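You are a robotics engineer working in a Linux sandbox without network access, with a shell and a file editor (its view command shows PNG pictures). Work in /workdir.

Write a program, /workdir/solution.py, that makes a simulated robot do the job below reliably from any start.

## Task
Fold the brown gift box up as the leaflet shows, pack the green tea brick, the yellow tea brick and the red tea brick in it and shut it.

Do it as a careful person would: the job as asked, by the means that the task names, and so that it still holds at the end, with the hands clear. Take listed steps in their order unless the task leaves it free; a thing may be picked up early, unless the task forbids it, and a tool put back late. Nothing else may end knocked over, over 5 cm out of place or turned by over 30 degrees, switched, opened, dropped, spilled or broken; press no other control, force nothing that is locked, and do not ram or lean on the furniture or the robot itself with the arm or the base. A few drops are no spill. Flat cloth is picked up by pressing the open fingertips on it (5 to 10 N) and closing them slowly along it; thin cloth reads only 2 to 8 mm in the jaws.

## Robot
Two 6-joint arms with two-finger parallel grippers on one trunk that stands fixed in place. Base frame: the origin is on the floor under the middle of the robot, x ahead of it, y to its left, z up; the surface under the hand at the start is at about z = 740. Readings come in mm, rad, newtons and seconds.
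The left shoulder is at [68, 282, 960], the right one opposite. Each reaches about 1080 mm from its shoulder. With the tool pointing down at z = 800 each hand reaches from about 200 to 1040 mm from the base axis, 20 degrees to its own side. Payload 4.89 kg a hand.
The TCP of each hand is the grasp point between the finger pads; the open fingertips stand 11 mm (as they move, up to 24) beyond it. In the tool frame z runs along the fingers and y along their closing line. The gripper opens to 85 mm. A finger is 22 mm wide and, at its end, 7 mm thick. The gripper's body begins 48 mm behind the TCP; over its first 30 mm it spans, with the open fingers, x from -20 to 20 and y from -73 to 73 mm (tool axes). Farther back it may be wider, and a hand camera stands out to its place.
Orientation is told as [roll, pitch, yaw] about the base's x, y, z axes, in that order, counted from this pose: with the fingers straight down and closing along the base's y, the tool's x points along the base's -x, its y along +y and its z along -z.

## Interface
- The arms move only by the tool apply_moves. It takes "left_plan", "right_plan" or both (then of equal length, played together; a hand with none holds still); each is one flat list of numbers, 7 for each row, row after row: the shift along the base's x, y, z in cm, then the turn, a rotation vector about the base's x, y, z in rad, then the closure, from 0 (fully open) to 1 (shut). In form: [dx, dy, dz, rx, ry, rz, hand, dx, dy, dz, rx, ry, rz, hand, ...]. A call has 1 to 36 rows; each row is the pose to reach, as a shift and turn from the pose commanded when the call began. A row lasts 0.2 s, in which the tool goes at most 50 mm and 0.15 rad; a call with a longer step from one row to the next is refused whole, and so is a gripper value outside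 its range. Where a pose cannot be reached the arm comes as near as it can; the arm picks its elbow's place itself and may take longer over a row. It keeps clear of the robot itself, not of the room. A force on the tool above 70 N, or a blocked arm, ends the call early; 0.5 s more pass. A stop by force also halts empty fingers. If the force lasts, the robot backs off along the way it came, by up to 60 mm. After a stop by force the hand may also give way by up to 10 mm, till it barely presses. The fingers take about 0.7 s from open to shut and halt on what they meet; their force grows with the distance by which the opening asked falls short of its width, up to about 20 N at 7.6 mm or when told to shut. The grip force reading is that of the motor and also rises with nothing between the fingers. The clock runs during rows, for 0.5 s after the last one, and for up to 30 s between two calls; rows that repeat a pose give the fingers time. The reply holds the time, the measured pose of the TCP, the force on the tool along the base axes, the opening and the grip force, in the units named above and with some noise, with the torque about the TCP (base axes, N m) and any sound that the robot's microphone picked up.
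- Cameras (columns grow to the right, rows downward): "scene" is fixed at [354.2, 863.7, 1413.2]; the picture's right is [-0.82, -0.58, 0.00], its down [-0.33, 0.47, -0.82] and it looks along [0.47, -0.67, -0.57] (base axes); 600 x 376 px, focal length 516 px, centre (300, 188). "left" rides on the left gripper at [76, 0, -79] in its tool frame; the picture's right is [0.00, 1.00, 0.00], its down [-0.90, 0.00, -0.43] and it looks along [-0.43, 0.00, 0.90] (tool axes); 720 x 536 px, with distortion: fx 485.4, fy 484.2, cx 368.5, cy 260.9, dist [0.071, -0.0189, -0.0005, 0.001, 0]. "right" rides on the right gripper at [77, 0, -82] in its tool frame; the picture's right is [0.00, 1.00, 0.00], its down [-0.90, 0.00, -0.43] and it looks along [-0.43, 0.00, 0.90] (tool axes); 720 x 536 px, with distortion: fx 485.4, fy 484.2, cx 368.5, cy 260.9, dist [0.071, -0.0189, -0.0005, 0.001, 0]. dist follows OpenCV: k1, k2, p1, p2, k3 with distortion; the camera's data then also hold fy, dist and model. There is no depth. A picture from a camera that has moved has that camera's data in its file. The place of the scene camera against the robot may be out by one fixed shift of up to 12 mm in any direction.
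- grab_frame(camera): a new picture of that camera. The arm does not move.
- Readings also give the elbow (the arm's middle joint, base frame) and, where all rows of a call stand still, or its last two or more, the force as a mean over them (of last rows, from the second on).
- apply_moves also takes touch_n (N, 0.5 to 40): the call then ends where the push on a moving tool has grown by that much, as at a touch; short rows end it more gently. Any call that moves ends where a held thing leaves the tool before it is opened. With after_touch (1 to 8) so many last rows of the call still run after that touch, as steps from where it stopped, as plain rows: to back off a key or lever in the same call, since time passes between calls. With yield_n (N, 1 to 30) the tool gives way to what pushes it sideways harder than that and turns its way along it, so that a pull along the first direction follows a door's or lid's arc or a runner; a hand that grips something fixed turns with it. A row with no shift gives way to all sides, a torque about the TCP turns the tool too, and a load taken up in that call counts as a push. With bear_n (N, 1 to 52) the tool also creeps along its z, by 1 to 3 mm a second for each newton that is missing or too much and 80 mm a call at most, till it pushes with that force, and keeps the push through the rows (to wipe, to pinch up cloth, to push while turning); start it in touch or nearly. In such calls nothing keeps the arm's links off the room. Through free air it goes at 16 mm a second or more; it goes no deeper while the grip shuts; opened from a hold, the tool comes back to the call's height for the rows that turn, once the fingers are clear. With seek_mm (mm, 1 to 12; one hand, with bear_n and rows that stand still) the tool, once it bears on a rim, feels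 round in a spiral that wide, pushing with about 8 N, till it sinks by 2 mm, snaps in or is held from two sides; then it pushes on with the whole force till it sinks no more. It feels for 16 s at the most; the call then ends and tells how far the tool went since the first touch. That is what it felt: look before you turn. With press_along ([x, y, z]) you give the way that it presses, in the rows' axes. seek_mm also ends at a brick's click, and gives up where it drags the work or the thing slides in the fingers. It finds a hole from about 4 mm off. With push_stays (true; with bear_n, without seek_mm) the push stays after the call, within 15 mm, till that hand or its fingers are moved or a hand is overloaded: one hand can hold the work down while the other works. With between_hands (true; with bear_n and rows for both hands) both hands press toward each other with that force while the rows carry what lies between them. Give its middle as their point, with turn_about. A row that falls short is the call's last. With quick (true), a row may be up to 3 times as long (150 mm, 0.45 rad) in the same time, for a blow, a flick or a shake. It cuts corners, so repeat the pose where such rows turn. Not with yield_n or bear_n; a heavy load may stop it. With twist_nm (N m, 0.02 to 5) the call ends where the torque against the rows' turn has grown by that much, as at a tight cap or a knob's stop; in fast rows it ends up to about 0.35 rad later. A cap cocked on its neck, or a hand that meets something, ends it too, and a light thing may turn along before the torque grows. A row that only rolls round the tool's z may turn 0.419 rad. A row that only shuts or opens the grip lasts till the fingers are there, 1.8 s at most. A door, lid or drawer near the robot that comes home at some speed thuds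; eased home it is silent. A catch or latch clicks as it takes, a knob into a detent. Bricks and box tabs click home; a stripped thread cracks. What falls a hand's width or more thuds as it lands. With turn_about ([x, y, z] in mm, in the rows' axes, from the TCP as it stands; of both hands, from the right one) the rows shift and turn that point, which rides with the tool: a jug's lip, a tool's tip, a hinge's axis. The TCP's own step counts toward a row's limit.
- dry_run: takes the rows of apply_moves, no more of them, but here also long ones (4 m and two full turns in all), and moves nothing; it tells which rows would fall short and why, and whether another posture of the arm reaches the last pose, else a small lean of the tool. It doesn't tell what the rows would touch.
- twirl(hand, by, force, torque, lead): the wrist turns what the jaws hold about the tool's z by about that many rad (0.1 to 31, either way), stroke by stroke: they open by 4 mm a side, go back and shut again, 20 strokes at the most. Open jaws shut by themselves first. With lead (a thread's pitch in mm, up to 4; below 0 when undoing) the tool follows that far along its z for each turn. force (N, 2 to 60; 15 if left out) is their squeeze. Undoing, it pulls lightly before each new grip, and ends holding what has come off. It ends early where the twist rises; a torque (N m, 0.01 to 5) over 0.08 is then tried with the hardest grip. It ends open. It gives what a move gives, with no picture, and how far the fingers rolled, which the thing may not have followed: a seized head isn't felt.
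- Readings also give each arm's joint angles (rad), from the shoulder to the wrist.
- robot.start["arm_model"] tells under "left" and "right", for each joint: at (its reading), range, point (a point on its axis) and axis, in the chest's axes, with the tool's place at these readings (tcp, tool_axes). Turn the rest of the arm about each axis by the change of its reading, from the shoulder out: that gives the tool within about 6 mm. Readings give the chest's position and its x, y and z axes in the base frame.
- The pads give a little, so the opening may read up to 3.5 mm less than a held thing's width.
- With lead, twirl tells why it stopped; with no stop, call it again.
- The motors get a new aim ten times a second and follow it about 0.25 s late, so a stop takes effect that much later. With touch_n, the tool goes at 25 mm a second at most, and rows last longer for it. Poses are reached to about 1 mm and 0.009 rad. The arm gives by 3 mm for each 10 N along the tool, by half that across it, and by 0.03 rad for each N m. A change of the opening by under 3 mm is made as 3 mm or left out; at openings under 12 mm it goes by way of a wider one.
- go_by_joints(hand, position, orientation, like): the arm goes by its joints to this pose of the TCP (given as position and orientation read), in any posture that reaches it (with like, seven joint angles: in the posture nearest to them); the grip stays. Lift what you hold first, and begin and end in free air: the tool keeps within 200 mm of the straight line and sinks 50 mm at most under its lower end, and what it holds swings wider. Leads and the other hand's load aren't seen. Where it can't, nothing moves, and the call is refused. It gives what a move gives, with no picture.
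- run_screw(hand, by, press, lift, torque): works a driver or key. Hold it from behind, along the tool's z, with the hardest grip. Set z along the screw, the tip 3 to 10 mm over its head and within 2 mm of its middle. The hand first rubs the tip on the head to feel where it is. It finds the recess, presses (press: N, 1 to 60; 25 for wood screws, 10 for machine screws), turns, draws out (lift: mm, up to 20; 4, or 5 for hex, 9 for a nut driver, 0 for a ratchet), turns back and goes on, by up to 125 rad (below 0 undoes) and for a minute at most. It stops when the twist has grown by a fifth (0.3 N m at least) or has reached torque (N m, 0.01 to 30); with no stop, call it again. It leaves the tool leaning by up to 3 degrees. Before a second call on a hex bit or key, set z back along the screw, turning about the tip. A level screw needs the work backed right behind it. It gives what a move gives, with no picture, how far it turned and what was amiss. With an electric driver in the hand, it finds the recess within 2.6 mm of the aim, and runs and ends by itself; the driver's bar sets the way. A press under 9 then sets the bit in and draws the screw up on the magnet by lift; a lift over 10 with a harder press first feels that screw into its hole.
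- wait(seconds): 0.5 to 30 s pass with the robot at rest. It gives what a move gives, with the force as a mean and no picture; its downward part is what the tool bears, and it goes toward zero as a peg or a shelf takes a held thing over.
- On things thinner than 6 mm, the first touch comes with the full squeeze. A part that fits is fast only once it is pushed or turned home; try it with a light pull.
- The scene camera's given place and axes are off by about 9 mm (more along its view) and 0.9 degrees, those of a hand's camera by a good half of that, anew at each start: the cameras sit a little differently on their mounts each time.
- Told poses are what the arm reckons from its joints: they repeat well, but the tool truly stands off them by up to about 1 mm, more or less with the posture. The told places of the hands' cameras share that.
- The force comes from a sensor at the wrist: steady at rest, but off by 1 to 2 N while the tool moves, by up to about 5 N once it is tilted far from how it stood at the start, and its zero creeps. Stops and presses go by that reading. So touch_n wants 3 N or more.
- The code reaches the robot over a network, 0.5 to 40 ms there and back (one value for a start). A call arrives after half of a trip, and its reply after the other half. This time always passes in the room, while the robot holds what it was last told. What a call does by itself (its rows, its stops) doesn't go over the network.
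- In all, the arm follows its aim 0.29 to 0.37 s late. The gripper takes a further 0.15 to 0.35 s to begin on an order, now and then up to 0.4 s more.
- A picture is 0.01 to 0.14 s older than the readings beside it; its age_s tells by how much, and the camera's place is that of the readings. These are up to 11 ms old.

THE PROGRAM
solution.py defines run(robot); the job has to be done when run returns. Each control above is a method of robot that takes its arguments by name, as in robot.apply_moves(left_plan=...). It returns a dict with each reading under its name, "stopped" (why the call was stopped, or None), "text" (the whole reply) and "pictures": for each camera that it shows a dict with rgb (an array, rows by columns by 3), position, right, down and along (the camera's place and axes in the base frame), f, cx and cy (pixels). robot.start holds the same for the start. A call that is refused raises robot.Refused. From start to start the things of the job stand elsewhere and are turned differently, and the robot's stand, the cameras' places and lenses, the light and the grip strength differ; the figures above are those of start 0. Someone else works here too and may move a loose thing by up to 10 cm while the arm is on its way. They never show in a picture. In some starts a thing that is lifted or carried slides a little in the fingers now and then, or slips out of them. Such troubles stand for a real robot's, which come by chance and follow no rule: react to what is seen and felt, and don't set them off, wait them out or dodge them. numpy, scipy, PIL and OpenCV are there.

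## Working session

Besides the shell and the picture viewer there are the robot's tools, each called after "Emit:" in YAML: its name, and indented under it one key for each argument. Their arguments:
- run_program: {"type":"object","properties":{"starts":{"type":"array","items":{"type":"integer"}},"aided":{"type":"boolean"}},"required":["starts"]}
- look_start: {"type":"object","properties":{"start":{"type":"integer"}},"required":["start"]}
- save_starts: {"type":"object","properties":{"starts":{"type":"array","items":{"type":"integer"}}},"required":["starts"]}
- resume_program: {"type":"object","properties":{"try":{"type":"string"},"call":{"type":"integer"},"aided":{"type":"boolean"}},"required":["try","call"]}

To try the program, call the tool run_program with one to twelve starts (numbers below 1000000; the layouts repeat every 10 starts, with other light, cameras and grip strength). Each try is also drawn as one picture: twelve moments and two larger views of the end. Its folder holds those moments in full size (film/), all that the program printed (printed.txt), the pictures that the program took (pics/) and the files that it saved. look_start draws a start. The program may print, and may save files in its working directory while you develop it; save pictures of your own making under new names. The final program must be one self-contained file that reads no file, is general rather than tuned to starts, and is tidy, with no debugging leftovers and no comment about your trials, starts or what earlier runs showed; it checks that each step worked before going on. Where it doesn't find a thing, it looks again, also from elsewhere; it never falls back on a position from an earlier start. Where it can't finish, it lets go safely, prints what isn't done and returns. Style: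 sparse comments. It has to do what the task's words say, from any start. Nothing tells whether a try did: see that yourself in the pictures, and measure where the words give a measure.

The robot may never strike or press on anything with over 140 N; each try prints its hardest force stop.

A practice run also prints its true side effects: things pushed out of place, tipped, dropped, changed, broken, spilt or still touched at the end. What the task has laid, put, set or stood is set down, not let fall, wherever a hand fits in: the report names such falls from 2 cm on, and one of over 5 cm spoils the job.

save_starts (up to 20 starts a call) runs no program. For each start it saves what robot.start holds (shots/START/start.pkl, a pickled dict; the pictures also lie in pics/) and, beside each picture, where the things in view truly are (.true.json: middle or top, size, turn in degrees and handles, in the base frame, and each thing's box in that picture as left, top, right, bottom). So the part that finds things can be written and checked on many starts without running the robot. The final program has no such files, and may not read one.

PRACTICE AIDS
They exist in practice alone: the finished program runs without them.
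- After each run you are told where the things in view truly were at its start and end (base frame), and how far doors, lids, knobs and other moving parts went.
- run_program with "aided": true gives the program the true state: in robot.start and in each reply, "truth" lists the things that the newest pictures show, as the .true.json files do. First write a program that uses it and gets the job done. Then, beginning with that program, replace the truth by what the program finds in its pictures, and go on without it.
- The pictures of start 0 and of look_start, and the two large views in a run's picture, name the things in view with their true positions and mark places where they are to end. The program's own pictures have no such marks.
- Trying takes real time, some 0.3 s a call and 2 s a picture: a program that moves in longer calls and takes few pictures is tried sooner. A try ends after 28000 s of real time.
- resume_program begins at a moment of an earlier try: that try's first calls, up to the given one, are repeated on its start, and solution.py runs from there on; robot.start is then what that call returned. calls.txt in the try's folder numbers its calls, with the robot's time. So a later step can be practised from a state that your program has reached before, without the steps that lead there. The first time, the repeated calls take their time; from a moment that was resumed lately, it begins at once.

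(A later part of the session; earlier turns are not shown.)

```bash
cd /workdir; cat src/c_sight.py
```

```text
MAT_COLOUR = np.array([98.0, 148.0, 133.0])
CELL = 5.0


def disc(size):
    return cv2.getStructuringElement(cv2.MORPH_ELLIPSE, (size, size))


def fill_hull(canvas, pixels):
    corners = cv2.convexHull(np.round(np.clip(pixels, -2000, 2000) * 8).astype(np.int32))
    cv2.fillConvexPoly(canvas, corners, 1, cv2.LINE_8, 3)


def sample(image, pixels, how=cv2.INTER_LINEAR):
    pixels = np.asarray(pixels, np.float32)
    flat = pixels.ndim == 2
    if flat and not len(pixels):
        return np.zeros((0, *image.shape[2:]))
    values = cv2.remap(image, pixels[None] if flat else pixels, None, how)
    return values[0] if flat else values


def between_pixels(image, pixels):
    pixels = np.clip(pixels, 0, np.array(image.shape[::-1]) - 1.001)
    (u, v), (a, b) = pixels.astype(int).T, (pixels % 1).T
    return ((image[v, u] * (1 - a) + image[v, u + 1] * a) * (1 - b)
            + (image[v + 1, u] * (1 - a) + image[v + 1, u + 1] * a) * b)


class Camera:
    """What is learnt about a hand's camera: how it sits on its mount, and its colour cast."""

    def __init__(self):
        self.mount = np.zeros(6)
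        self.gain = None

    def balanced(self, rgb):
        if self.gain is None:
            r, g, b = np.moveaxis(rgb, -1, 0)
            mat = (g > 1.2 * r) & (g > 0.95 * b) & (g > 50)
            if mat.mean() < 0.1:
                return rgb
            gain = MAT_COLOUR / np.median(rgb[mat], 0)
            self.gain = (gain / gain.mean()).astype(np.float32)
        return rgb * self.gain


class View:
    def __init__(self, picture, camera, pose):
        self.camera = camera
        self.place = np.array(picture['position']) - [0, 0, TABLE]
        self.axes = np.array([picture[key] for key in ('right', 'down', 'along')])
        self.focal = np.array([picture['f'], picture.get('fy', picture['f'])])
        self.middle = np.array([picture['cx'], picture['cy']])
        lens = np.array([[self.focal[0], 0, self.middle[0]], [0, self.focal[1], self.middle[1]], [0, 0, 1]])
        rgb = cv2.undistort(np.asarray(picture['rgb'], np.float32), lens, np.array(picture.get('dist', [0] * 5), float))
        self.rgb = camera.balanced(cv2.GaussianBlur(rgb, (0, 0), 0.8))
        self.free = self.unhidden(pose, 30 if not camera.mount.any() else 16)
        r, g, b = np.moveaxis(self.rgb, -1, 0)
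        card = ((r - b) > 0.025 * (r + g + b) + 1) & (r > 0.75 * g)
        self.mat = ((g > 1.2 * r) & (g > b) & (g > 30)).astype(np.uint8)
        self.card = cv2.morphologyEx(card.astype(np.uint8), cv2.MORPH_CLOSE, disc(5))
        self.card = cv2.morphologyEx(self.card, cv2.MORPH_OPEN, disc(5))
        outside, inside = (cv2.distanceTransform(m, cv2.DIST_L2, 5) for m in (1 - self.card, self.card))
        self.gap = cv2.GaussianBlur(np.clip(outside - inside + self.card - 0.5, -60, 60), (0, 0), 1)
        black = (r + g + b < 0.3 * np.median(g) + 25) & (self.card == 0)
        self.free &= 1 - cv2.dilate(cv2.morphologyEx(black.astype(np.uint8), cv2.MORPH_OPEN, disc(3)), disc(7))
        self.vote = (2 * self.card.astype(np.float32) - 1) * self.free

    def unhidden(self, pose, margin):
        """The pixels that the hand's own fingers leave free."""
        hidden = np.zeros(self.rgb.shape[:2], np.uint8)
        for s in (1, -1):
            half = pose[6] / 2
            pad = cuboid((-11, 11), (s * half, s * (half + 7)), (0, -37))
            back = cuboid((-11, 11), (s * half, s * (half + 14)), (-10, -45))
            link = cuboid((-12, 12), (s * half * 0.8, s * (half + 33)), (-46, -85))
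            for part in (np.r_[pad, back], link):
                fill_hull(hidden, self.pixels(part @ tool_axes(pose).T + pose[:3]))
        border = np.pad(self.rgb.max(2)[1:-1, 1:-1] == 0, 1, constant_values=True).astype(np.uint8)
        return 1 - (cv2.dilate(hidden, disc(2 * margin + 1)) | cv2.dilate(border, disc(17)))

    def frame(self):
        mount = self.camera.mount
        return self.place + mount[:3] @ self.axes, turn(mount[3:]) @ self.axes

    def pixels(self, points):
        place, axes = self.frame()
        seen = (points - place) @ axes.T
        return seen[..., :2] / np.maximum(seen[..., 2:], 1) * self.focal + self.middle

    def ground(self, pixels, z=0.0):
        place, axes = self.frame()
        rays = np.c_[(pixels - self.middle) / self.focal, np.ones(len(pixels))] @ axes
        return (place + rays * (z - place[2]) / np.minimum(rays[:, 2:], -0.05))[:, :2]

    def from_above(self, image, xs, ys):
        x, y = np.meshgrid(xs, ys)
        return sample(image, self.pixels(np.stack([x, y, 0 * x], -1)))

    def cover(self, parts):
        canvas = np.zeros(self.card.shape, np.uint8)
        for part in parts:
            fill_hull(canvas, self.pixels(part))
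        return canvas

    def outline(self, state):
        """The rim points that stand out against the background here, and the face on which they do."""
        every = np.arange(len(RIM_PANEL))
        axes = panel_frames(state)[0][RIM_PANEL]
        middle = rim(state, every, 0 * every)
        at = self.pixels(middle)
        along, out = (self.pixels(middle + np.einsum('nij,nj->ni', axes[..., :2], way)) - at
                      for way in (RIM_ALONG, RIM_OUT))
        normal = along[:, ::-1] * [1, -1] / np.maximum(np.linalg.norm(along, axis=1, keepdims=True), 1e-6)
        normal *= np.where((normal * out).sum(1) < 0, -1, 1)[:, None]
        face = CARD * np.sign(((self.pixels(middle + axes[..., 2]) - at) * normal).sum(1))
        at, cover = self.pixels(rim(state, every, face)), self.cover(slabs(state))
        good = sample(self.free, at, cv2.INTER_NEAREST) > 0
        for way in (2, 6):
            good &= sample(cover, at + way * normal, cv2.INTER_NEAREST) == 0
        return every[good], face[good]

    def bricks(self, z):
        """colour: (x, y, yaw, height of the top) of each brick whose label shows near height z."""
        low, high = self.rgb.min(2), self.rgb.max(2)
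        white = (low > 0.8 * high) & (low > 0.55 * np.percentile(self.rgb[..., 1], 80))
        white = cv2.morphologyEx(white.astype(np.uint8), cv2.MORPH_OPEN, disc(3))
        found = {}
        for contour in cv2.findContours(white, cv2.RETR_EXTERNAL, cv2.CHAIN_APPROX_NONE)[0]:
            if cv2.contourArea(contour) < 150:
                continue
            hull = cv2.convexHull(self.ground(contour[:, 0], z).astype(np.float32))
            centre, size, yaw = cv2.minAreaRect(hull)
            yaw, size = (yaw, np.array(size)) if size[0] > size[1] else (yaw + 90, np.array(size[::-1]))
            if np.abs(size / LABEL - 1).max() > 0.3 or cv2.contourArea(hull) < 0.85 * size.prod():
                continue
            brick = self.brick(np.array(centre), wrap(yaw, 180), size, z)
            if brick:
                found[brick[0]] = brick[1]
        return found

    def brick(self, centre, yaw, size, z):
        """Traces a label's four edges and reads the colour around it."""
        depth, sides, colours = np.arange(-4, 4.1, 0.25), [], []
        for k in range(4):
            out, half = unit(yaw + 90 * k), size[k % 2] / 2
            across = np.linspace(-0.35, 0.35, 12) * size[1 - k % 2]
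            points = centre + across[:, None, None] * unit(yaw + 90 * k + 90) + (half + depth)[:, None] * out
            colour = sample(self.rgb, self.pixels(np.dstack([points, np.full(points.shape[:2], z)])))
            low = colour.min(2)
            level = (low[:, depth < 0].max(1) + low[:, depth > 0].min(1))[:, None] / 2
            fall = np.maximum(-np.diff(low), 0) * (np.abs(low[:, 1:] - level) < 0.7 * np.ptp(low, axis=1)[:, None] / 2)
            reach = half + (fall * (depth[1:] - 0.125)).sum(1) / np.maximum(fall.sum(1), 1e-6)
            sides.append(np.polyfit(across, reach, 1))
            colours.append(np.median(colour[:, depth > 0][np.arange(12), low[:, depth > 0].argmin(1)], 0))
        r, g, b = np.median(colours, 0)
        tests = {'green': g > 1.35 * r and g > 1.2 * b, 'red': r > 1.55 * g, 'yellow': min(r, g) > 1.35 * b}
        names = [name for name, passed in tests.items() if passed]
        if not names:
            return None
        slope, reach = np.array(sides).T
        centre = centre + flat_turn(yaw) @ (reach[:2] - reach[2:]) / 2
        yaw -= np.degrees(np.average(slope, weights=[1, 3, 1, 3]))
        eye = self.frame()[0][2]
        top = eye - (eye - z) * LABEL.sum() / reach.sum()
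        return names[0], np.r_[centre, yaw, top]


def search(views, state, yaws, within):
    """The place and turn at which the box's shape covers the most card."""
    half, steps = 80, int(within / CELL)
    grid = np.arange(-half - steps, half + steps + 1) * CELL
    origin = np.array([state['x'], state['y']])
    votes = [view.from_above(view.vote, origin[0] + grid, origin[1] + grid) for view in views]
    best = -np.inf, state
    for yaw in yaws:
        parts, score = slabs({**state, 'yaw': yaw}), 0
        for view, vote in zip(views, votes):
            shape, eye = np.zeros((2 * half + 1,) * 2, np.uint8), view.frame()[0]
            for part in parts:
                shadow = eye[:2] + (part[:, :2] - eye[:2]) * eye[2] / (eye[2] - part[:, 2:])
                fill_hull(shape, (shadow - origin) / CELL + half)
            score = score + cv2.matchTemplate(vote, shape.astype(np.float32), cv2.TM_CCORR)
        if score.max() > best[0]:
            dy, dx = (np.array(np.unravel_index(score.argmax(), score.shape)) - steps) * CELL
            best = score.max(), {**state, 'x': origin[0] + dx, 'y': origin[1] + dy, 'yaw': yaw}
    return best[1]


def scan(views, state, name, angles):
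    """The angle of one crease at which the box's shape covers the most card."""
    def score(angle):
        parts = slabs({**state, name: angle})
        return sum(float((view.cover(parts) * view.vote).sum()) for view in views) - 2 * abs(angle - state[name])
    return {**state, name: float(max([state[name], *angles], key=score))}


def fit(views, state, loose=(), cameras=()):
    """Lays the box's outline on the pictures. Returns the state and the share of the outline that fits."""
    names = ['x', 'y', 'yaw', *loose]
    first = np.r_[[state[n] for n in names], np.zeros(6 * len(cameras) + 1)]
    doubt = np.r_[[50] * 3, [6] * len(loose), [2, 2, 2, 0.25, 0.25, 0.25] * len(cameras), 0.2]
    values = first.copy()

    def unpack(values):
        for i, camera in enumerate(cameras):
            camera.mount = values[len(names) + 6 * i:][:6].copy()
        return {**state, **dict(zip(names, values))}

    def gaps(values):
        axes, origins = panel_frames(unpack(values))
        found = []
        for view, (index, face) in zip(views, outlines):
            panel = RIM_PANEL[index]
            points = np.einsum('nij,nj->ni', axes[panel], np.c_[RIM_PLACE[index], face]) + origins[panel]
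            found.append(between_pixels(view.gap, view.pixels(points)) + values[-1])
        return np.concatenate(found)

    def misfit(values):
        gap = gaps(values)
        return np.r_[np.sign(gap) * scale * np.sqrt(np.log1p((gap / scale) ** 2)), (values - first) / doubt]

    for scale in (8, 3, 1.2):
        outlines = [view.outline(unpack(values)) for view in views]
        values = least_squares(misfit, values, max_nfev=15, ftol=1e-4).x
    gap = gaps(values)
    return unpack(values), float((np.abs(gap) < 3).sum() / max(len(gap), 60))


def table_edge(views, state):
    """Where the mat's near edge crosses y = 0, and the turn of its normal."""
    xs, ys, points = np.arange(450.0, 800), np.arange(-400.0, 400, 8), []
    for view in views:
        free = view.free * (1 - cv2.dilate(view.cover(slabs(state)), disc(21)))
        mat, free = (view.from_above(image.astype(np.float32), xs, ys) for image in (view.mat, free))
        for y, row, known in zip(ys, mat, free):
            i = int(np.argmax(np.convolve(row > 0.5, np.ones(12), 'valid') == 12))
            if i > 20 and known[i - 20:i + 12].min() > 0.9 and row[i - 20:i - 3].max() < 0.5:
                points.append((xs[i] - 0.5, y))
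    if len(points) < 15:
        return None
    x, y = np.array(points).T
    line = least_squares(lambda p: np.r_[p[0] + p[1] * y - x, 30 * p[1]], [np.median(x), 0], loss='cauchy').x
    return line[0], -np.degrees(np.arctan(line[1]))
```

```bash
cd /workdir; cat src/d_job.py
```

```text
COLOURS = ('green', 'yellow', 'red')
SIDES = ['left side', 'right side']
EARS = [f'{side} {end} ear' for side in HANDS for end in ('back', 'front')]
WINGS = ['left wing', 'right wing']
NEAR_CORNER = (-11, 0, 0)


class Frame:
    def __init__(self, origin, yaw):
        self.origin, self.yaw, self.axes = np.array(origin, float), yaw, flat_turn(yaw)

    def point(self, x, y):
        return self.origin + self.axes @ [x, y]

    def local(self, point):
        return (point[:2] - self.origin) @ self.axes

    def pose(self, point, lean=(0, 0), spin=0, opening=0, corner=(0, 0, 0)):
        return hand_pose([*self.point(*point[:2]), point[2]], self.axes @ lean, spin + self.yaw, opening, corner)


def beneath(angle, radius):
    """How far out and how high a point on a panel's outer face is, from its crease."""
    out, up = unit(angle)
    return radius * out + CARD * up, CARD + radius * up - CARD * out


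def viewpoint(hand, target, distance, lean, spin=0):
    """The pose from which the camera has the target in the part of its picture that the fingers leave free."""
    sighted = np.array([76, 0, -103]) + distance * np.array([-0.25, 0, 0.97])
    return first_reachable(hand, (hand_pose([*target, 0], (lean[0] - more, lean[1]), spin, corner=sighted)
                                  for more in range(0, 41, 4)))


class Eyes:
    """Keeps track of the box, the bricks and the table's edge."""

    def __init__(self, robot):
        self.robot = robot
        self.arms = Arms(robot)
        self.cameras = {hand: Camera() for hand in HANDS}
        self.box = dict(FLAT)
        self.bricks = {}
        self.views = []
        self.edge = None

    def picture(self, hand):
        pose = self.arms.measured(hand, self.arms.pose[hand])
        picture = self.robot.grab_frame(camera=hand)['pictures'][hand]
        return View(picture, self.cameras[hand], pose)

    def pictures(self, poses, z=220):
        self.arms.travel(poses, z, rest=2)
        return [self.picture(hand) for hand in poses]

    def sweep(self):
        views = []
        for x, lean in ((640, 0), (740, -18)):
            views += self.pictures({h: hand_pose([x, SIGN[h] * 210, 330], (lean, 0)) for h in HANDS})
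        return views

    def survey(self):
        """Finds everything, and fits the cameras' mounts to views of the blank from all round."""
        for _ in range(3):
            views = self.sweep()
            blank = search(views, {**FLAT, 'x': 800.0}, np.arange(-180, 180, 5), 300)
            frame = Frame((blank['x'], blank['y']), blank['yaw'])
            for hand in HANDS:
                self.arms.travel({OTHER[hand]: self.arms.aside(OTHER[hand])}, 220)
                notch = min(frame.point(115, 90), frame.point(115, -90), key=lambda p: p[0] - SIGN[hand] * p[1])
                for target, distance, spin in ((frame.point(50, 0), 390, -80), (notch, 200, -80),
                                               (notch, 200, 80), (frame.point(50, 0), 390, 80)):
                    views += self.pictures({hand: viewpoint(hand, target, distance, (-8, 0), spin)}, 80)
            self.box, share = fit(views, blank, cameras=list(self.cameras.values()))
            edge = table_edge(views, self.box)
            if share > 0.8 and edge:
                self.edge = Frame((edge[0] - 2, 0), edge[1])
                self.note_bricks(views)
                return
            self.arms.travel({h: self.arms.aside(h) for h in HANDS}, 220)
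        raise Trouble('the blank was not found')

    def note_bricks(self, views):
        nearest = {}
        for view in views:
            for colour, brick in view.bricks(BRICK[2]).items():
                far = np.linalg.norm(brick[:2] - view.place[:2])
                if far < nearest.get(colour, np.inf):
                    nearest[colour], self.bricks[colour] = far, np.r_[brick[:3], BRICK[2]]

    def look(self, loose=(), scanned=(), slant=0, middle=40):
        """Measures the box's place and the creases that are loose; the scanned ones may be at any angle."""
        for attempt in range(3):
            target = self.ahead().point(middle, 0)
            lean = slant - 8 * attempt
            self.views = self.pictures({h: viewpoint(h, target, 420, (lean, SIGN[h] * 22)) for h in HANDS})
            box = search(self.views, self.box, self.box['yaw'] + np.arange(-20, 21, 4) * (1 + 3 * attempt), 150)
            box, share = fit(self.views, box, loose)
            for name in scanned:
                box = scan(self.views, box, name, range(0, 131, 6))
            if scanned:
                box, share = fit(self.views, box, loose)
            if share > 0.7:
                self.box = box
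                return box
        raise Trouble('the box is not in the shape that it should have')

    def ahead(self):
        """The box's frame with x toward the lid."""
        return Frame((self.box['x'], self.box['y']), wrap(self.box['yaw']))

    def behind(self):
        """The box's frame with x toward the front wall."""
        return Frame((self.box['x'], self.box['y']), wrap(self.box['yaw'] + 180))


class Job(Eyes):
    def __init__(self, robot):
        super().__init__(robot)
        self.held = {}
        self.packed = {}

    # Bricks

    def find_brick(self, colour):
        for _ in range(2):
            self.note_bricks(self.sweep())
            if colour in self.bricks:
                return
        raise Trouble(f'the {colour} brick was not found')

    def grip_on(self, hand, brick, lengthwise, opening):
        """The pose for gripping a brick, leaning toward the shoulder where it lies far off."""
        spin = wrap(brick[2] + 90 * lengthwise, 180)
        grip = first_reachable(hand, (hand_pose([*brick[:2], 50], -lean * unit(spin), spin, opening)
                                      for lean in range(0, 41, 4)))
        return at_height(grip, brick[3] - BRICK[2] + 7 + 0.06 * np.linalg.norm(grip[3:5]))

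    def pick(self, colour, lengthwise=None):
        """Takes up a brick and returns the hand that holds it."""
        arms = self.arms
        for _ in range(8):
            if colour not in self.bricks:
                self.find_brick(colour)
            brick = self.bricks[colour]
            hand = 'left' if brick[1] > 0 else 'right'
            if lengthwise is None:
                lengthwise = abs(wrap(brick[2], 180)) > 45
            width = BRICK[0 if lengthwise else 1]
            grip = self.grip_on(hand, brick, lengthwise, width + 24)
            arms.travel({OTHER[hand]: arms.aside(OTHER[hand]), hand: eased(hand, backed(grip, 120))}, 220, rest=2)
            for nearer in (True, False):
                seen = self.picture(hand).bricks(brick[3]).get(colour)
                if seen is None:
                    del self.bricks[colour]
                    break
                moved = np.linalg.norm(seen[:2] - self.bricks[colour][:2])
                self.bricks[colour] = brick = np.r_[seen[:3], brick[3]]
                if moved > (40 if nearer else 8):
                    break
                grip = self.grip_on(hand, brick, lengthwise, width + 24)
                if nearer:
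                    arms.move({hand: [eased(hand, backed(grip, 75)), backed(grip, 32)]}, rest=3)
            else:
                arms.move({hand: backed(grip, 26)}, rest=0)
                if arms.move({hand: grip}, 4, touch=6):
                    arms.move({hand: opened(grip, width - 10)}, rest=3)
                    if abs(arms.width(hand) - width) < 4:
                        self.held[hand] = colour, width, grip[2] - brick[3] + BRICK[2]
                        return hand
                    arms.move({hand: grip}, rest=3)
                arms.lift(60, hand, step=15)
        raise Trouble(f'the {colour} brick could not be gripped')

    def carry(self, hand, path):
        """Returns whether the brick is still in the fingers at the end of the path."""
        colour, width, _ = self.held[hand]
        for pose in path:
            self.arms.move({hand: opened(eased(hand, pose), width - 10)}, 25)
            if self.arms.width(hand) < width - 7:
                del self.held[hand]
                self.bricks.pop(colour, None)
                return False
        return True

    def set_down(self, hand, surface, clearance):
        """Lowers the brick and lets it go, unless something is in the way."""
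        arms = self.arms
        _, width, height = self.held[hand]
        above, goal = arms.pose[hand], at_height(arms.pose[hand], surface + height - 0.5)
        if not arms.move({hand: goal}, 4, touch=5) and arms.pose[hand][2] > goal[2] + 10:
            arms.move({hand: above}, 10)
            return False
        arms.move({hand: opened(arms.pose[hand], width + clearance)}, rest=3)
        del self.held[hand]
        arms.lift(70, hand, step=12)
        return True

    def in_the_way(self, point):
        """Whether a brick here could be met by the blank on its way to the edge, or by the folding."""
        start, end = self.ahead().point(35, 0), self.edge.point(110, 0)
        return min(np.linalg.norm(point - p) for p in np.linspace(start, end, 10)) < 290

    def clear_bricks(self):
        for _ in range(10):
            for colour in COLOURS:
                if colour not in self.bricks:
                    self.find_brick(colour)
            awkward = [c for c in COLOURS if self.in_the_way(self.bricks[c][:2]) or self.bricks[c][0] > 930]
            if not awkward:
                return
            self.park(self.pick(awkward[0]))
        raise Trouble('the bricks could not be moved out of the way')

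    def park(self, hand):
        colour, grip = self.held[hand][0], self.arms.pose[hand]
        others = [brick[:2] for c, brick in self.bricks.items() if c != colour]
        spots = [self.edge.point(x, SIGN[hand] * y) for y in (370, 410, 450) for x in range(130, 241, 20)]
        spots = [p for p in spots if not self.in_the_way(p) and reachable(hand, hand_pose([*p, 130]))
                 and all(np.linalg.norm(p - o) > 100 for o in others)]
        spot = min(spots, key=lambda p: np.linalg.norm(p - grip[:2])) if spots else None
        if spot is None:
            raise Trouble('there is no room to put a brick aside')
        clear = all(min(np.linalg.norm(p - o) for p in np.linspace(grip[:2], spot, 30)) > 85 for o in others)
        z = grip[2] + (12 if clear else 28)
        goal = hand_pose([*spot, z], (-np.linalg.norm(grip[3:5]), 0))
        lengthwise = self.held[hand][1] == BRICK[0]
        if self.carry(hand, [at_height(grip, z), goal]):
            if not self.set_down(hand, 0, 20):
                raise Trouble('a brick could not be put aside')
            self.bricks[colour] = np.r_[spot, 90 * lengthwise, BRICK[2]]

    # The flat blank

    def line_up(self):
        """Drags the blank to the table's edge, front wall first, so that a finger can get under its panels."""
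        for _ in range(12):
            now = self.ahead()
            x, y = self.edge.local(now.origin)
            askew = wrap(self.edge.yaw - now.yaw)
            if abs(askew) < 1 and abs(x - 24) < 2.5 and abs(y) < 25:
                return
            middle = now.point(35, 0)
            room = (self.edge.local(middle)[0] - 20) / 95
            most = 2 * np.degrees(np.arcsin(np.clip(room, 0, 0.55)))
            goal = self.edge.point(24 + 35 if abs(askew) < 20 else 110, 0)
            self.drag(middle, goal, np.clip(askew, -most, most))
            self.look()
        raise Trouble('the blank could not be lined up with the edge')

    def drag(self, start, goal, angle):
        def fingers(share, z):
            across = 95 * unit(self.edge.yaw + 90 + angle * (share - 0.5))
            middle = start + (goal - start) * share
            return {h: hand_pose([*middle + s * across, z], (0, s * 12), s * -90 + angle * (share - 0.5))
                    for h, s in SIGN.items()}

        self.arms.travel(fingers(0, 15), 120)
        self.arms.move(fingers(0, 1), 5)
        path = [fingers(share, 1) for share in np.linspace(0, 1, 13)]
        self.arms.move({h: [row[h] for row in path] for h in HANDS}, 10)
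        self.arms.lift(20, *HANDS, step=6)
        place = goal + flat_turn(angle) @ (self.ahead().origin - start)
        self.box.update(x=place[0], y=place[1], yaw=self.box['yaw'] + angle)

    def hold(self, frame, hand, point, lean=(0, 25), z=90):
        """Presses the card to the table with one finger."""
        s = SIGN[hand]
        finger = eased(hand, frame.pose([*point, 15], (lean[0], s * lean[1]), s * -90))
        self.arms.travel({hand: finger}, z, rest=0)
        self.arms.move({hand: at_height(finger, -4)}, 6)

    # The tray

    def fold_side(self, hand, top):
        arms, frame, s = self.arms, self.ahead(), SIGN[hand]

        def finger(out, z):
            return frame.pose([-50, s * (FLOOR_Y + out), z], (-6, s * 35), s * -90, corner=NEAR_CORNER)

        arms.travel({hand: finger(64, 90)}, 90)
        self.hold(frame, OTHER[hand], (8, -s * 10))
        arms.move({hand: [finger(64, 20), finger(64, -16), finger(36, -16)]
                   + [finger(*beneath(a, 34)) for a in np.linspace(-26, top, 26)]})
        arms.wait(25)
        arms.move({hand: [finger(*beneath(a, 34)) for a in np.linspace(top, 50, 12)] + [finger(44, 40), finger(44, 90)]})
        arms.lift(90, OTHER[hand], step=20)

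    def fold_sides(self):
        for hand in HANDS:
            self.fold_side(hand, 158)
        self.box.update({name: 86 for name in SIDES})
        self.box.update({name: -12 for name in EARS})
        self.look(SIDES + EARS, SIDES)

    def fold_ear(self, hand, end, top):
        arms, frame, s = self.arms, self.ahead(), SIGN[hand]

        def finger(angle, z=14):
            x, y = flat_turn(angle) @ [40, -12]
            return frame.pose([end * (60.7 + x), s * (88 - y), z], (0, s * 8), s * -90)

        arms.travel({hand: finger(-35)}, 70, rest=0)
        arms.move({hand: [finger(a) for a in np.linspace(-35, top, 25)]})
        arms.wait(10)
        arms.move({hand: [finger(a) for a in np.linspace(top, 45, 10)] + [finger(45, 90)]})

    def fold_ears(self):
        for hand in HANDS:
            s = SIGN[hand]
            self.arms.travel({hand: self.ahead().pose([60, s * 180, 120], (0, s * 8), s * -90)}, 90)
            self.hold(self.ahead(), OTHER[hand], (8, -s * 25))
            self.fold_ear(hand, 1, 145)
            self.fold_ear(hand, -1, 122)
            self.arms.lift(90, OTHER[hand], step=20)
        self.box.update({name: 84 for name in EARS})
        self.look(SIDES + EARS, EARS)

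    def roll_front(self):
        """Raises the front wall and rolls its inner part over the ears."""
        arms, frame = self.arms, self.ahead()

        def lifter(out, z):
            return frame.pose([-FLOOR_X - out, 0, z], (-35, 0), corner=NEAR_CORNER)

        def roller(angle):
            lean = -np.interp(angle, [0, 30, 90, 150], [35, 30, 10, 0])
            with_edge = 90 - angle > -lean
            crease = np.array([np.interp(angle, [30, 60], [-64, -66.5]), WALL + CARD])
            x, z = crease + flat_turn(90 - angle) @ [42 if with_edge else 29, np.interp(angle, [60, 180], [1.4, 6.4])]
            return frame.pose([x, 0, z], (lean, 0), 90, corner=(0, -6.5 if with_edge else 6.5, 0))

        arms.travel({'right': lifter(126, 90)}, 90)
        self.hold(frame, 'left', (45, 0), (20, 8))
        arms.move({'right': [lifter(126, -30), lifter(76, -30)] + [lifter(*beneath(a, 78)) for a in range(-20, 86, 5)]})
        arms.move({'right': roller(-5)})
        for first, last in ((0, 60), (60, 100), (100, 150)):
            arms.move({'right': [roller(a) for a in np.arange(first, last + 1, 2.5)]})
        arms.wait(10)
        arms.move({'right': [roller(a) for a in range(150, 0, -10)] + [frame.pose([-140, 0, 90], (-35, 0), 90)]})

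    def squeeze_front(self):
        """Takes the rolled wall between the jaws and shuts them till its tabs are in the slots."""
        arms, frame = self.arms, self.ahead()

        def inner(x, z, opening, lean):
            return frame.pose([x, 0, z], (lean, 0), 90, opening, (0, opening / 2, 0))

        def jaws(x, z, opening, lean=0):
            return frame.pose([x, 0, z], (lean, 0), 90, opening)

        arms.move({'right': [inner(-150, 70, 70, -50), inner(-100, 15, 70, -50)]})
        arms.move({'right': [inner(*p) for p in ((-80, 20, 70, -50), (-65, 25, 70, -50), (-65, 25, 50, -42),
                                                 (-65, 24, 42, -32), (-65.5, 17, 36, -18), (-65.5, 10, 32, -6),
                                                 (-65.5, 6, 28, 0))]}, 5)
        for p in ((-54, 6, 22), (-55, 6, 15), (-57, 7, 8, -3), (-59, 8, 0, -6), (-61, 8, 0)):
            arms.move({'right': jaws(*p)}, 4, rest=2)
        shut = arms.width('right') < 11
        arms.move({'right': jaws(-61, 8, 24)}, rest=3)
        arms.lift(90, *HANDS, step=15)
        return shut

    def fold_front(self):
        self.roll_front()
        self.squeeze_front()
        self.box.update({name: 89 for name in SIDES + EARS[1::2]})
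        self.box.update({'front wall': 90, 'wall top': 88, 'inner wall': 92})
        self.look(['front wall', 'wall top'], ['front wall'])

    def move_tray(self, origin, yaw):
        """Slides the tray round by its front wall."""
        arms, start = self.arms, self.ahead()
        start.yaw = wrap(start.yaw + 90) - 90
        middle, goal = start.point(80, 0), Frame(origin, yaw).point(80, 0)
        frames = [Frame(point - 80 * unit(angle), angle)
                  for point, angle in zip(np.linspace(middle, goal, 25), np.linspace(start.yaw, yaw, 25))]

        def jaws(frame, z, opening):
            return frame.pose([-61, 0, z], (0, -lean), 90, opening)

        for lean in range(0, 36, 5):
            if all(reachable('left', jaws(frame, 70, 0)) for frame in frames):
                break
        arms.travel({'right': arms.aside('right')}, 220)
        arms.travel({'left': jaws(start, 70, 26)}, 220)
        arms.move({'left': jaws(start, 14, 26)}, 15)
        arms.move({'left': jaws(start, 14, 0)}, rest=2)
        arms.move({'left': [jaws(frame, 20, 0) for frame in frames]}, 20)
        arms.move({'left': jaws(frames[-1], 14, 0)}, 5)
        arms.move({'left': jaws(frames[-1], 14, 26)}, rest=3)
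        arms.lift(70, 'left', step=20)
        self.box.update(x=origin[0], y=origin[1], yaw=yaw)

    def turn_round(self):
        self.move_tray(self.edge.point(163, 15 + max(0, self.edge.origin[0] - 675)), self.edge.yaw - 180)
        self.look(['back wall'])

    def click_tabs(self):
        arms, frame = self.arms, self.behind()
        arms.travel({'left': arms.aside('left'), 'right': eased('right', frame.pose([59, 0, 58], spin=-90))}, 90)
        for z in (37, 33, 29):
            arms.move({'right': at_height(arms.pose['right'], z)}, 3, rest=2)
            if arms.clicks >= 2:
                break
        arms.wait(8)
        arms.lift(90, 'right', step=10)

    # The lid

    def under_lid(self, frame, wall, lid=0, radius=100):
        crease = np.array([-FLOOR_X, CARD]) + WALL * unit(180 - wall)
        x, z = crease + flat_turn(180 - wall - lid) @ [radius, CARD]
        return frame.pose([x, -12, z], (-35, 0), corner=NEAR_CORNER)

    def raise_back(self):
        """Stands the back wall up, then lays the lid down again, as its wings can't be folded in the air."""
        arms, frame = self.arms, self.behind()

        def presser(angle):
            x, z = flat_turn(angle) @ [68, CARD]
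            return frame.pose([-FLOOR_X - x, -10, CARD + z], (0, -25), 90)

        outside = frame.pose([-290, -12, -35], (-35, 0), corner=NEAR_CORNER)
        arms.travel({'right': outside}, 110)
        self.hold(frame, 'left', (-15, 15), (15, 15))
        arms.move({'right': [self.under_lid(frame, a, 0, 141) for a in range(-10, 101, 5)]})
        arms.move({'right': [self.under_lid(frame, a, 0, 141) for a in range(100, 30, -6)]
                   + [at_height(outside, 130), at_height(outside, 210)]})
        arms.move({'right': [at_height(presser(65), 235)] + [presser(a) for a in range(65, -1, -5)]})
        arms.move({'right': at_height(presser(0), -4)}, 6)
        arms.wait(20)
        arms.move({'left': arms.lifted('left', 90)}, 8)

    def fold_wing(self, hand, top):
        arms, frame, s = self.arms, self.behind(), SIGN[hand]

        def finger(out, z):
            return frame.pose([-195, s * (82.6 + out), z], (0, s * 35), s * -90, corner=NEAR_CORNER)

        arms.travel({hand: finger(58, 20)}, 150, rest=0)
        arms.move({hand: [finger(58, -12), finger(30, -12)] + [finger(*beneath(a, 27)) for a in np.linspace(-20, top, 26)]})
        arms.wait(15)
        arms.move({hand: [finger(*beneath(a, 27)) for a in np.linspace(top, 60, 12)] + [finger(28, 50), finger(28, 90)]})

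    def fold_flap(self, top):
        arms, frame = self.arms, self.behind()

        def finger(out, z):
            return frame.pose([-228 - out, -10, z], (-35, 0), corner=NEAR_CORNER)

        arms.travel({'right': finger(62, -16)}, 90, rest=0)
        arms.move({'right': [finger(29, -16)] + [finger(*beneath(a, 27)) for a in np.linspace(-30, top, 26)]})
        arms.wait(15)
        arms.move({'right': [finger(*beneath(a, 27)) for a in np.linspace(top, 60, 12)] + [finger(32, 50), finger(32, 90)]})

    def fold_lid(self):
        self.fold_wing('left', 166)
        self.hold(self.behind(), 'left', (-135, 25))
        self.arms.lift(90, 'right', step=20)
        self.fold_wing('right', 160)
        self.fold_flap(108)
        self.arms.lift(90, 'left', step=10)
        self.box.update({'left wing': 94, 'right wing': 94, 'flap': 60, 'back wall': 5})
        self.look(WINGS + ['flap', 'back wall', 'floor'], WINGS + ['flap', 'back wall'], middle=80)

    def stand_lid(self):
        arms, frame = self.arms, self.behind()
        outside = frame.pose([-265, -12, -25], (-35, 0))
        arms.travel({'right': outside}, 110)
        self.hold(frame, 'left', (-15, 15), (15, 15))
        arms.move({'right': [self.under_lid(frame, -10)] + [self.under_lid(frame, a, min(a, 12)) for a in range(0, 89, 4)]})
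        arms.wait(10)
        arms.move({'right': [self.under_lid(frame, a) for a in range(88, 35, -8)] + [at_height(outside, 70)]})
        arms.lift(220, *HANDS, step=25)
        self.box.update({'back wall': 46, 'floor': 0})
        self.look(WINGS + ['flap', 'back wall', 'lid'], ['back wall'], -15)

    def turn_sideways(self):
        self.move_tray(self.edge.point(105, 0), self.edge.yaw - 90)
        self.look(WINGS + ['flap', 'back wall', 'lid'], slant=-15)

    def pack(self):
        for colour, (x, y, lengthwise) in zip(COLOURS, ((26, -19, True), (-28, -19, True), (-1, 42, False))):
            for _ in range(4):
                if self.put_in(colour, x, y, lengthwise):
                    break
            else:
                raise Trouble(f'the {colour} brick could not be put in')
            self.look(['back wall', 'flap'], slant=-15)

    def put_in(self, colour, x, y, lengthwise):
        arms, frame = self.arms, self.behind()
        hand = self.pick(colour, lengthwise)
        grip, spin = arms.pose[hand], -180 if lengthwise else -90
        if grip[3:5].any():
            self.park(hand)
            return False
        start = frame.local(grip)
        path = [at_height(grip, 35)]
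        if start[0] < -40:
            path += [frame.pose(p, spin=spin) for p in ((min(start[0], -300), -140, 35), (-260, -140, 110),
                                                        (-95, -135, 150), (x, y, 130))]
        else:
            near = start * min(1, 190 / np.linalg.norm(start))
            path += [frame.pose([*near, z], spin=spin) for z in (35, 72)]
        above = frame.pose([x, y, 72], spin=spin, opening=grip[6])
        if not self.carry(hand, path + [above]):
            return False
        seen = self.picture(hand).bricks(72 - self.held[hand][2] + BRICK[2]).get(colour)
        if seen is not None:
            above[:2] -= np.clip(seen[:2] - above[:2], -10, 10)
        if not self.carry(hand, [above, at_height(above, 40)]):
            return False
        if not self.set_down(hand, 2 * CARD, 6):
            raise Trouble(f'the {colour} brick does not go in')
        self.packed[colour] = x, y
        return True

    def shut(self):
        arms, frame = self.arms, self.behind()

        def pusher(wall, lid, lean):
            crease = np.array([-FLOOR_X, CARD]) + WALL * unit(180 - wall)
            x, z = crease + flat_turn(180 - wall - lid) @ [55, CARD]
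            return frame.pose([x, 0, z], (lean, 0), -90, corner=(0, 6.5, 0))

        def cradle(lid, opening, lean):
            x, z = np.array([-FLOOR_X, WALL + CARD]) + flat_turn(90 - lid) @ [55, CARD]
            return frame.pose([x, 0, z], (lean, 0), -90, opening, (0, opening / 2 + 3, 0))

        def helper(x, z, lean=20, corner=(0, 0, 0)):
            return frame.pose([x, 0, z], (lean, 0), -180, corner=corner)

        def tucker(x, z):
            return helper(x, z, 12, NEAR_CORNER)

        arms.travel({'right': frame.pose([-235, 0, 60], (-35, 0), -90), 'left': helper(62, 60)}, 230)
        arms.move({'left': helper(62, 41)}, 5)
        arms.move({'right': [pusher(a, max(0, a - 50) / 3, -45) for a in range(31, 89, 4)]})
        arms.move({'right': [pusher(90, a, np.interp(a, [12, 58], [-45, -28])) for a in range(12, 59, 2)]})
        arms.move({'right': [cradle(58, opening, -28) for opening in (0, 40, 75)]}, 5)
        arms.move({'right': [cradle(58, 75, -42), cradle(58, 63, -42)]}, 4)
        arms.move({'left': [helper(62, 56), helper(110, 60)]})
        arms.move({'left': [helper(110, 100), tucker(85, 78)], 'right': cradle(69, 63, -34)}, 10)
        arms.move({'left': [tucker(70, 76), tucker(58, 72), tucker(47, 69)]}, 3)
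        for lid, x, z in ((74, 48, 62), (78, 50, 57), (82, 52, 55)):
            arms.move({'left': tucker(x, z), 'right': cradle(lid, 63, lid / 2 - 68)}, 3)
        arms.move({'left': [tucker(75, 56), helper(90, 100), helper(50, 100, 0), helper(50, 75, 0)]}, 10)
        arms.move({'left': helper(50, 56, 0)}, 3)
        arms.move({'right': frame.pose([-110, 0, 110], (-34, 0), -90, 63)})
        arms.move({'left': helper(52, 46, 0)}, 3)
        arms.wait(25)
        arms.lift(70, 'left', step=5)
        self.box.update({'back wall': 88, 'lid': 92, 'flap': 88})
        self.look(['back wall', 'lid'], ['lid', 'flap'], -25, 0)

    def let_go(self):
        for hand in list(self.held):
            self.set_down(hand, 0, 12)
        self.arms.travel({h: self.arms.aside(h) for h in HANDS}, 220)


STEPS = (('finding the things', Job.survey), ('moving the bricks aside', Job.clear_bricks),
         ('lining the blank up', Job.line_up), ('folding the sides', Job.fold_sides),
         ('folding the ears', Job.fold_ears), ('folding the front wall', Job.fold_front),
         ('turning the tray round', Job.turn_round), ('clicking the tabs home', Job.click_tabs),
         ('raising the back wall', Job.raise_back), ('folding the wings and the flap', Job.fold_lid),
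         ('standing the lid up', Job.stand_lid), ('turning the box sideways', Job.turn_sideways),
         ('packing the bricks', Job.pack), ('shutting the lid', Job.shut))


def run(robot):
    job = Job(robot)
    for number, (_, step) in enumerate(STEPS):
        try:
            step(job)
        except (Trouble, robot.Refused) as trouble:
            print(f'Stopped: {trouble}. Not done:', ', '.join(name for name, _ in STEPS[number:]) + '.')
            break
    else:
        print('The box is folded, packed and shut.')
    try:
        job.let_go()
    except (Trouble, robot.Refused) as trouble:
        print(f'The hands could not be drawn back: {trouble}')
```

```bash
cd /workdir; cat src/z_dev.py; ls runs | tail -8; ls runs/034_start0; cat runs/034_start0/log.txt; echo; sed -n 112,140p runs/034_start0/full.txt
```

```text
import pickle, time, traceback
np.set_printoptions(precision=1, suppress=True, linewidth=250)
LOG, FULL = open('log.txt', 'w'), open('full.txt', 'w')
SHORT = {'lid': 'LID', 'lid flap': 'FL', 'flap': 'FL', 'left lid wing': 'LW', 'right lid wing': 'RW', 'floor': 'tilt'}
def short(k): return SHORT.get(k) or ''.join(w[0] for w in k.split()).upper()
def log(*a):
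    print(*a, file=LOG, flush=True); print(*a, file=FULL, flush=True)
class Spy:
    def __init__(s, robot, n0):
        s.r = robot; s.Refused = robot.Refused; s.start = robot.start; s.n = n0; s.T = {}; s.fresh = []; s.B = []; s.job = None; s.hist = []; s.note(s.start)
    def note(s, r):
        if r.get('truth'):
            s.fresh = []; s.B = [t for t in r['truth'] if t['name'] == 'tea brick']
            for t in r['truth']:
                k = t['name'].replace('brown gift box', '').strip()
                if k != 'tea brick': s.T[k] = t; s.fresh.append(k)
    def angles(s):
        return ' '.join(f"{short(k)}={t['now']:.0f}{'' if k in s.fresh else '?'}" for k, t in sorted(s.T.items()) if abs(t.get('now', 0)) > 0.6)
    def __getattr__(s, name):
        def call(**kw):
            r = getattr(s.r, name)(**kw); s.n += 1; s.note(r)
            odd = [l for l in r['text'].split('\n') if (':' not in l[:34] or l.startswith(('sound', 'heard'))) and 'joints allow' not in l and not l.startswith('stopped')]
            if name != 'grab_frame':
                if odd: log(f'  [{s.n}] TEXT', str(odd)[:300])
                if r.get('stopped'): log(f'  [{s.n}] STOP', r['stopped'][:110])
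                A = s.job.arms; old = A.reply; A.reply = r
                f = s.job.behind() if abs(wrap(s.job.box['yaw'])) > 60 and s.job.box['front wall'] else s.job.ahead()
                o = f'[{s.n}] '; Q = {h: A.measured(h) for h in HANDS}
                for h in HANDS:
                    if h + '_plan' in kw or np.linalg.norm(A.force(h)) > 4:
                        q = Q[h]; o += f"{h[0]}:{np.r_[f.local(q), q[2]].round().astype(int)} F{np.r_[A.force(h)[:2] @ f.axes, A.force(h)[2]]} " + (f'w{q[6]:.1f} ' if q[6] > 1 else '')
                A.reply = old; b = s.T.get('')
                if b: o += f"box{f.local(np.array(b['centre'])).round().astype(int)} {wrap(b['yaw'] + 90 - s.job.box['yaw']):.0f} {b.get('tilt') or ''} " + s.angles()
                print(o, file=FULL, flush=True)
                s.hist.append((f'{s.n} ', {h: q + [0, 0, TABLE, 0, 0, 0, 0] for h, q in Q.items()}, dict(s.T), np.r_[f.origin, TABLE], f.yaw, list(s.B)))
            elif s.job:
                h = kw['camera']; A = s.job.arms
                pickle.dump((r['pictures'][h], h, A.measured(h, A.pose[h]), r.get('truth'), s.job.cameras[h].mount, s.job.cameras[h].gain, dict(s.job.box)), open(f'v{s.n:03d}.pkl', 'wb'))
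            return r
        return call
_fit = fit
def fit(views, state, loose=(), cameras=()):
    S, q = _fit(views, state, loose, cameras); b = SPY.T.get('')
    o = f"  [{SPY.n}] fit q{q:.2f} {np.array([S['x'], S['y'], S['yaw']])} "
    if b: o += f"err{np.array([S['x'] - b['centre'][0], S['y'] - b['centre'][1], wrap(S['yaw'] - b['yaw'] - 90)])} "
    o += ' '.join(f'{short(k)}={S[k]:.0f}' for k in loose)
    for c in cameras: o += f' {c.mount}'
    SPY.last_fit = o + (' | ' + SPY.angles() if loose and b else ''); print(o, file=FULL, flush=True)
    if cameras or q <= 0.7: log(SPY.last_fit)
    return S, q
_look = Eyes.look
def look(self, *a, **k):
    r = _look(self, *a, **k); log(SPY.last_fit); return r
Eyes.look = look
_bricks = View.bricks
def bricks(self, z):
    F = _bricks(self, z); o = ''
    for c, p in F.items():
        o += f'{c}{p} '
        if SPY.B:
            t = min(SPY.B, key=lambda t: np.hypot(*(p[:2] - t['centre'][:2]))); o += f"err{np.r_[p[:2] - t['centre'][:2], wrap(p[2] - t['yaw'], 180), p[3] - (t['centre'][2] + 9 - TABLE)]} "
    print(f'  [{SPY.n}] bricks z{z:.0f}', o, file=FULL, flush=True); return F
View.bricks = bricks
KEEP = ('box', 'bricks', 'packed')
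def run(robot):
    global SPY
    first, n0, saved = 0, 0, None
    if RESUME:
        first = RESUME[1]; saved = pickle.load(open(f'/workdir/runs/{RESUME[0]}/state{first}.pkl', 'rb')); n0 = saved['n']
    SPY = Spy(robot, n0); job = SPY.job = Job(SPY)
    if saved:
        for k in KEEP: setattr(job, k, saved[k])
        job.edge = Frame(*saved['edge']); job.arms.pose = saved['pose']; job.arms.clicks = saved['clicks']
        for h in HANDS: job.cameras[h].mount, job.cameras[h].gain = saved['cams'][h]
    t0 = time.time()
    try:
        for i, (name, step) in list(enumerate(STEPS))[first:LAST]:
            if job.edge: pickle.dump({**{k: getattr(job, k) for k in KEEP}, 'n': SPY.n, 'edge': (job.edge.origin, job.edge.yaw), 'pose': job.arms.pose, 'clicks': job.arms.clicks, 'cams': {h: (c.mount, c.gain) for h, c in job.cameras.items()}}, open(f'state{i}.pkl', 'wb'))
            log(f'== {i} {step.__name__} from call {SPY.n}' + (f' edge {job.edge.origin[0]:.1f} {job.edge.yaw:.1f}' if i == 1 else ''))
            step(job)
        log('END', SPY.n, f'{time.time() - t0:.0f}s', SPY.angles())
    except Exception as e:
        log('FAILED', SPY.n, repr(e)[:300], ' < '.join(f'{f.name}:{f.lineno}' for f in traceback.extract_tb(e.__traceback__)[::-1][:5]))
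    pickle.dump(SPY.hist, open('hist.pkl', 'wb'))
030_start5
031_start5
032_start6
033_start6
034_start0
034_start1
034_start2
034_start3
calls.txt
film
film.png
full.txt
hist.pkl
log.txt
pics
printed.txt
solution.py
state1.pkl
state2.pkl
state3.pkl
state4.pkl
state5.pkl
v002.pkl
v003.pkl
v005.pkl
v006.pkl
v009.pkl
v011.pkl
v013.pkl
v015.pkl
v018.pkl
v020.pkl
v022.pkl
v024.pkl
v026.pkl
v028.pkl
v038.pkl
v040.pkl
v054.pkl
v055.pkl
v061.pkl
v062.pkl
v068.pkl
v069.pkl
v085.pkl
v086.pkl
v112.pkl
v113.pkl
v135.pkl
v136.pkl
v138.pkl
v139.pkl
v141.pkl
v142.pkl
== 0 survey from call 0
  [24] fit q0.97 [776.1 100.3 -23.1] err[ 0.1  0.3 -0.1]  [  5.2  -5.3 -15.5  -0.   -0.    0.5] [ 0.9  3.6 -9.   0.  -0.4  0.7]
== 1 clear_bricks from call 24 edge 575.9 0.1
== 2 line_up from call 48
  [55] fit q0.98 [671.   15.9  -6.4] err[ 1.   0.9 -0.4] 
  [62] fit q0.99 [610.8   3.   -2.1] err[ 0.8 -0.  -0.1] 
  [69] fit q0.99 [601.9   0.3  -0.4] err[1.9 0.3 0.6] 
== 3 fold_sides from call 69
  [86] fit q1.00 [604.3   1.1  -0.6] err[0.3 1.1 0.4] LS=88 RS=87 LBE=-12 LFE=-11 RBE=-13 RFE=-13 | LBE=-12 LFE=-12 LS=87 RBE=-13 RFE=-13 RS=87
== 4 fold_ears from call 86
  [113] fit q0.99 [606.9   1.3  -0.6] err[0.9 1.3 0.4] LS=85 RS=84 LBE=90 LFE=78 RBE=94 RFE=73 | LBE=88 LFE=77 LS=83 RBE=88 RFE=76 RS=85
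== 5 fold_front from call 113
  [127] STOP stopped in row 3 (right hand): the held thing left the tool; the commanded pose is now the measured one
  [136] fit q0.28 [486.1  69.9 -88.2] err[-131.9  228.9    1.8] FW=90 WT=88 | BW=-1 FW=90 IW=113 LBE=88 LFE=90 LS=89 RBE=88 RFE=90 RS=89 WT=66
  [136] fit q0.30 [479.9  84.9 -96.6] err[-138.1  243.9   -6.6] FW=98 WT=88 | BW=-1 FW=90 IW=113 LBE=88 LFE=90 LS=89 RBE=88 RFE=90 RS=89 WT=66
  [139] fit q0.07 [ 523.2 -131.   -34.6] err[-58.8  27.   57.4] FW=90 WT=88 | BW=-1 FW=90 IW=113 LBE=88 LFE=90 LS=89 RBE=88 RFE=90 RS=89 WT=66
  [139] fit q0.11 [ 533.5 -289.4  -32.6] err[ -48.5 -131.4   59.4] FW=81 WT=88 | BW=-1 FW=90 IW=113 LBE=88 LFE=90 LS=89 RBE=88 RFE=90 RS=89 WT=66
  [142] fit q0.29 [ 498.9  -78.9 -174.2] err[-48.1  77.1 -81.2] FW=105 WT=107 | BW=-1 FW=90 IW=113 LBE=88 LFE=90 LS=89 RBE=88 RFE=90 RS=89 WT=66
  [142] fit q0.46 [ 494.8  -60.  -180.3] err[-52.2  96.  -87.3] FW=95 WT=97 | BW=-1 FW=90 IW=113 LBE=88 LFE=90 LS=89 RBE=88 RFE=90 RS=89 WT=66
FAILED 142 Trouble('the box is not in the shape that it should have') look:618 < look:1152 < fold_front:880 < run:1179

[104] l:[10 25  7] F[-2.4  0.2 25.4] box[ 2 -1] 1  LBE=88 LFE=77 LS=83 RBE=148 RFE=-13 RS=82
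[105] l:[10 25  7] F[-3.   0.4 25.6] r:[ 97 -69  90] F[-0.1  0.2 -0.3] box[ 2 -1] -0  LBE=88 LFE=77 LS=83 RBE=88 RFE=-13? RS=81
[106] l:[10 25  7] F[-2.8 -0.1 25. ] r:[ -87 -121   14] F[-0.   0.7  0. ] box[ 2 -1] -0  LBE=88 LFE=77 LS=83 RBE=88 RFE=-13 RS=81
[107] l:[10 25  7] F[-2.   0.5 25.3] r:[-50 -48  14] F[-0.7  0.4  0.1] box[ 2 -1] -0  LBE=88 LFE=77 LS=83 RBE=88 RFE=130 RS=91
[108] l:[11 25  7] F[-1.3  0.2 25.1] box[ 2 -1] -0  LBE=88 LFE=77 LS=83 RBE=88 RFE=129 RS=91
[109] l:[11 25  7] F[-1.1  0.3 25.2] r:[-98 -69  90] F[-0.4  0.4  0.1] box[ 2 -1] -0  LBE=88 LFE=77 LS=83 RBE=88 RFE=76 RS=85
[110] l:[ 8 25 89] F[ 0.3  0.2 -0.3] box[ 2 -1] -0  LBE=88 LFE=77 LS=83 RBE=88 RFE=76 RS=85
[111] l:[ 10 114 282] F[-0.3 -0.3 -0.3] r:[  12 -115  282] F[-0.1  1.5  0.6] box[ 2 -1] -0  LBE=88 LFE=77 LS=83 RBE=88 RFE=76 RS=85
  [113] fit q1.00 [606.7   1.3  -0.6] err[0.7 1.3 0.4] LS=85 RS=84 LBE=89 LFE=79 RBE=92 RFE=73
  [113] fit q0.99 [606.9   1.3  -0.6] err[0.9 1.3 0.4] LS=85 RS=84 LBE=90 LFE=78 RBE=94 RFE=73
  [113] fit q0.99 [606.9   1.3  -0.6] err[0.9 1.3 0.4] LS=85 RS=84 LBE=90 LFE=78 RBE=94 RFE=73 | LBE=88 LFE=77 LS=83 RBE=88 RFE=76 RS=85
== 5 fold_front from call 113
[114] r:[-199    0   84] F[ 0.6 -0.1  0.2] box[-1 -1] -0  LBE=88 LFE=77 LS=83 RBE=88 RFE=76 RS=85
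[115] l:[45 -1 15] F[ 0.  -0.5  0.3] box[-1 -1] -0  LBE=88 LFE=77 LS=83 RBE=88 RFE=76 RS=85
[116] l:[45 -1  4] F[-5.   1.6 17.8] box[-1 -1] -0  LBE=88 LFE=77 LS=83 RBE=88 RFE=76 RS=85
[117] l:[45 -1  4] F[-3.   1.1 17.2] r:[-82   0  73] F[-1.8 -0.  -0.5] box[ 0 -1] -0  FW=80 IW=5 LBE=88 LFE=87 LS=80 RBE=88 RFE=87 RS=80 WT=6
[118] l:[46 -1  4] F[-2.4  0.8 17.1] r:[-75   0  84] F[-0.8 -0.2 -0.6] box[ 0 -1] -0  FW=83 IW=4 LBE=88 LFE=88 LS=80 RBE=88 RFE=88 RS=80 WT=5
[119] l:[46 -1  4] F[-1.1  0.7 16.8] r:[-37   0  69] F[-1.8 -0.2  4.2] box[ 0 -1] -0  FW=93 IW=13 LBE=88 LFE=105 LS=79 RBE=88 RFE=106 RS=79 WT=37
[120] l:[46 -1  4] F[-0.7  0.7 16.6] r:[-30   0  51] F[-3.  -1.7 12.6] box[ 0 -1] -0  FW=92 IW=38 LBE=88 LFE=105 LS=82 RBE=88 RFE=105 RS=82 WT=50
[121] l:[46 -1  4] F[-1.3  0.7 16.9] r:[-38   0  28] F[5.  1.  6.6] box[ 0 -1] -0  FW=88 IW=84 LBE=88 LFE=89 LS=87 RBE=88 RFE=89 RS=87 WT=68
[122] l:[46 -1  4] F[-1.9  0.6 17.1] r:[-39   0  27] F[3.1 1.1 5. ] box[ 0 -1] -0  FW=88 IW=84 LBE=88 LFE=89 LS=88 RBE=88 RFE=89 RS=88 WT=71
[123] l:[46 -1  4] F[-1.6  0.5 17.2] r:[-140   -1   90] F[0.8 0.1 0.1] box[ 0 -1] -0  FW=53 IW=49 LBE=88 LFE=85 LS=87 RBE=88 RFE=85 RS=87 WT=40
[124] l:[46 -1  4] F[-1.8  0.2 16.9] r:[-78   0  42] F[0.7 0.1 0.6] w70.1 box[ 0 -1] -0  FW=53 IW=49 LBE=88 LFE=85 LS=87 RBE=88 RFE=85 RS=87 WT=40
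[125] l:[47 -1  4] F[-0.1  0.1 16.6] r:[-51   0   7] F[0.6 0.  2.1] w28.5 box[ 1 -1] -0  FW=88 IW=87 LBE=88 LFE=89 LS=87 RBE=88 RFE=89 RS=87 WT=67
[126] l:[47 -1  4] F[-0.1 -0.  16.6] r:[-54   0   7] F[0.2 1.3 1.6] w22.7 box[ 1 -1] -0  FW=89 IW=95 LBE=88 LFE=90 LS=88 RBE=88 RFE=90 RS=88 WT=67
  [127] STOP stopped in row 3 (right hand): the held thing left the tool; the commanded pose is now the measured one
[127] r:[-55   0   6] F[-0.7  0.4  0.5] w16.6 box[ 2 -1] -0  FW=89 IW=104 LBE=88 LFE=90 LS=88 RBE=88 RFE=90 RS=88 WT=66
[128] r:[-55   0   6] F[-0.7  0.6  0.5] w16.6 box[ 2 -1] -0  FW=89 IW=104 LBE=88 LFE=90 LS=88 RBE=88 RFE=90 RS=88 WT=66
[129] r:[-57   0   6] F[1.1 0.3 0. ] w10.9 box[ 3 -1] 1  FW=90 IW=112 LBE=88 LFE=90 LS=88 RBE=88 RFE=90 RS=88 WT=66
```

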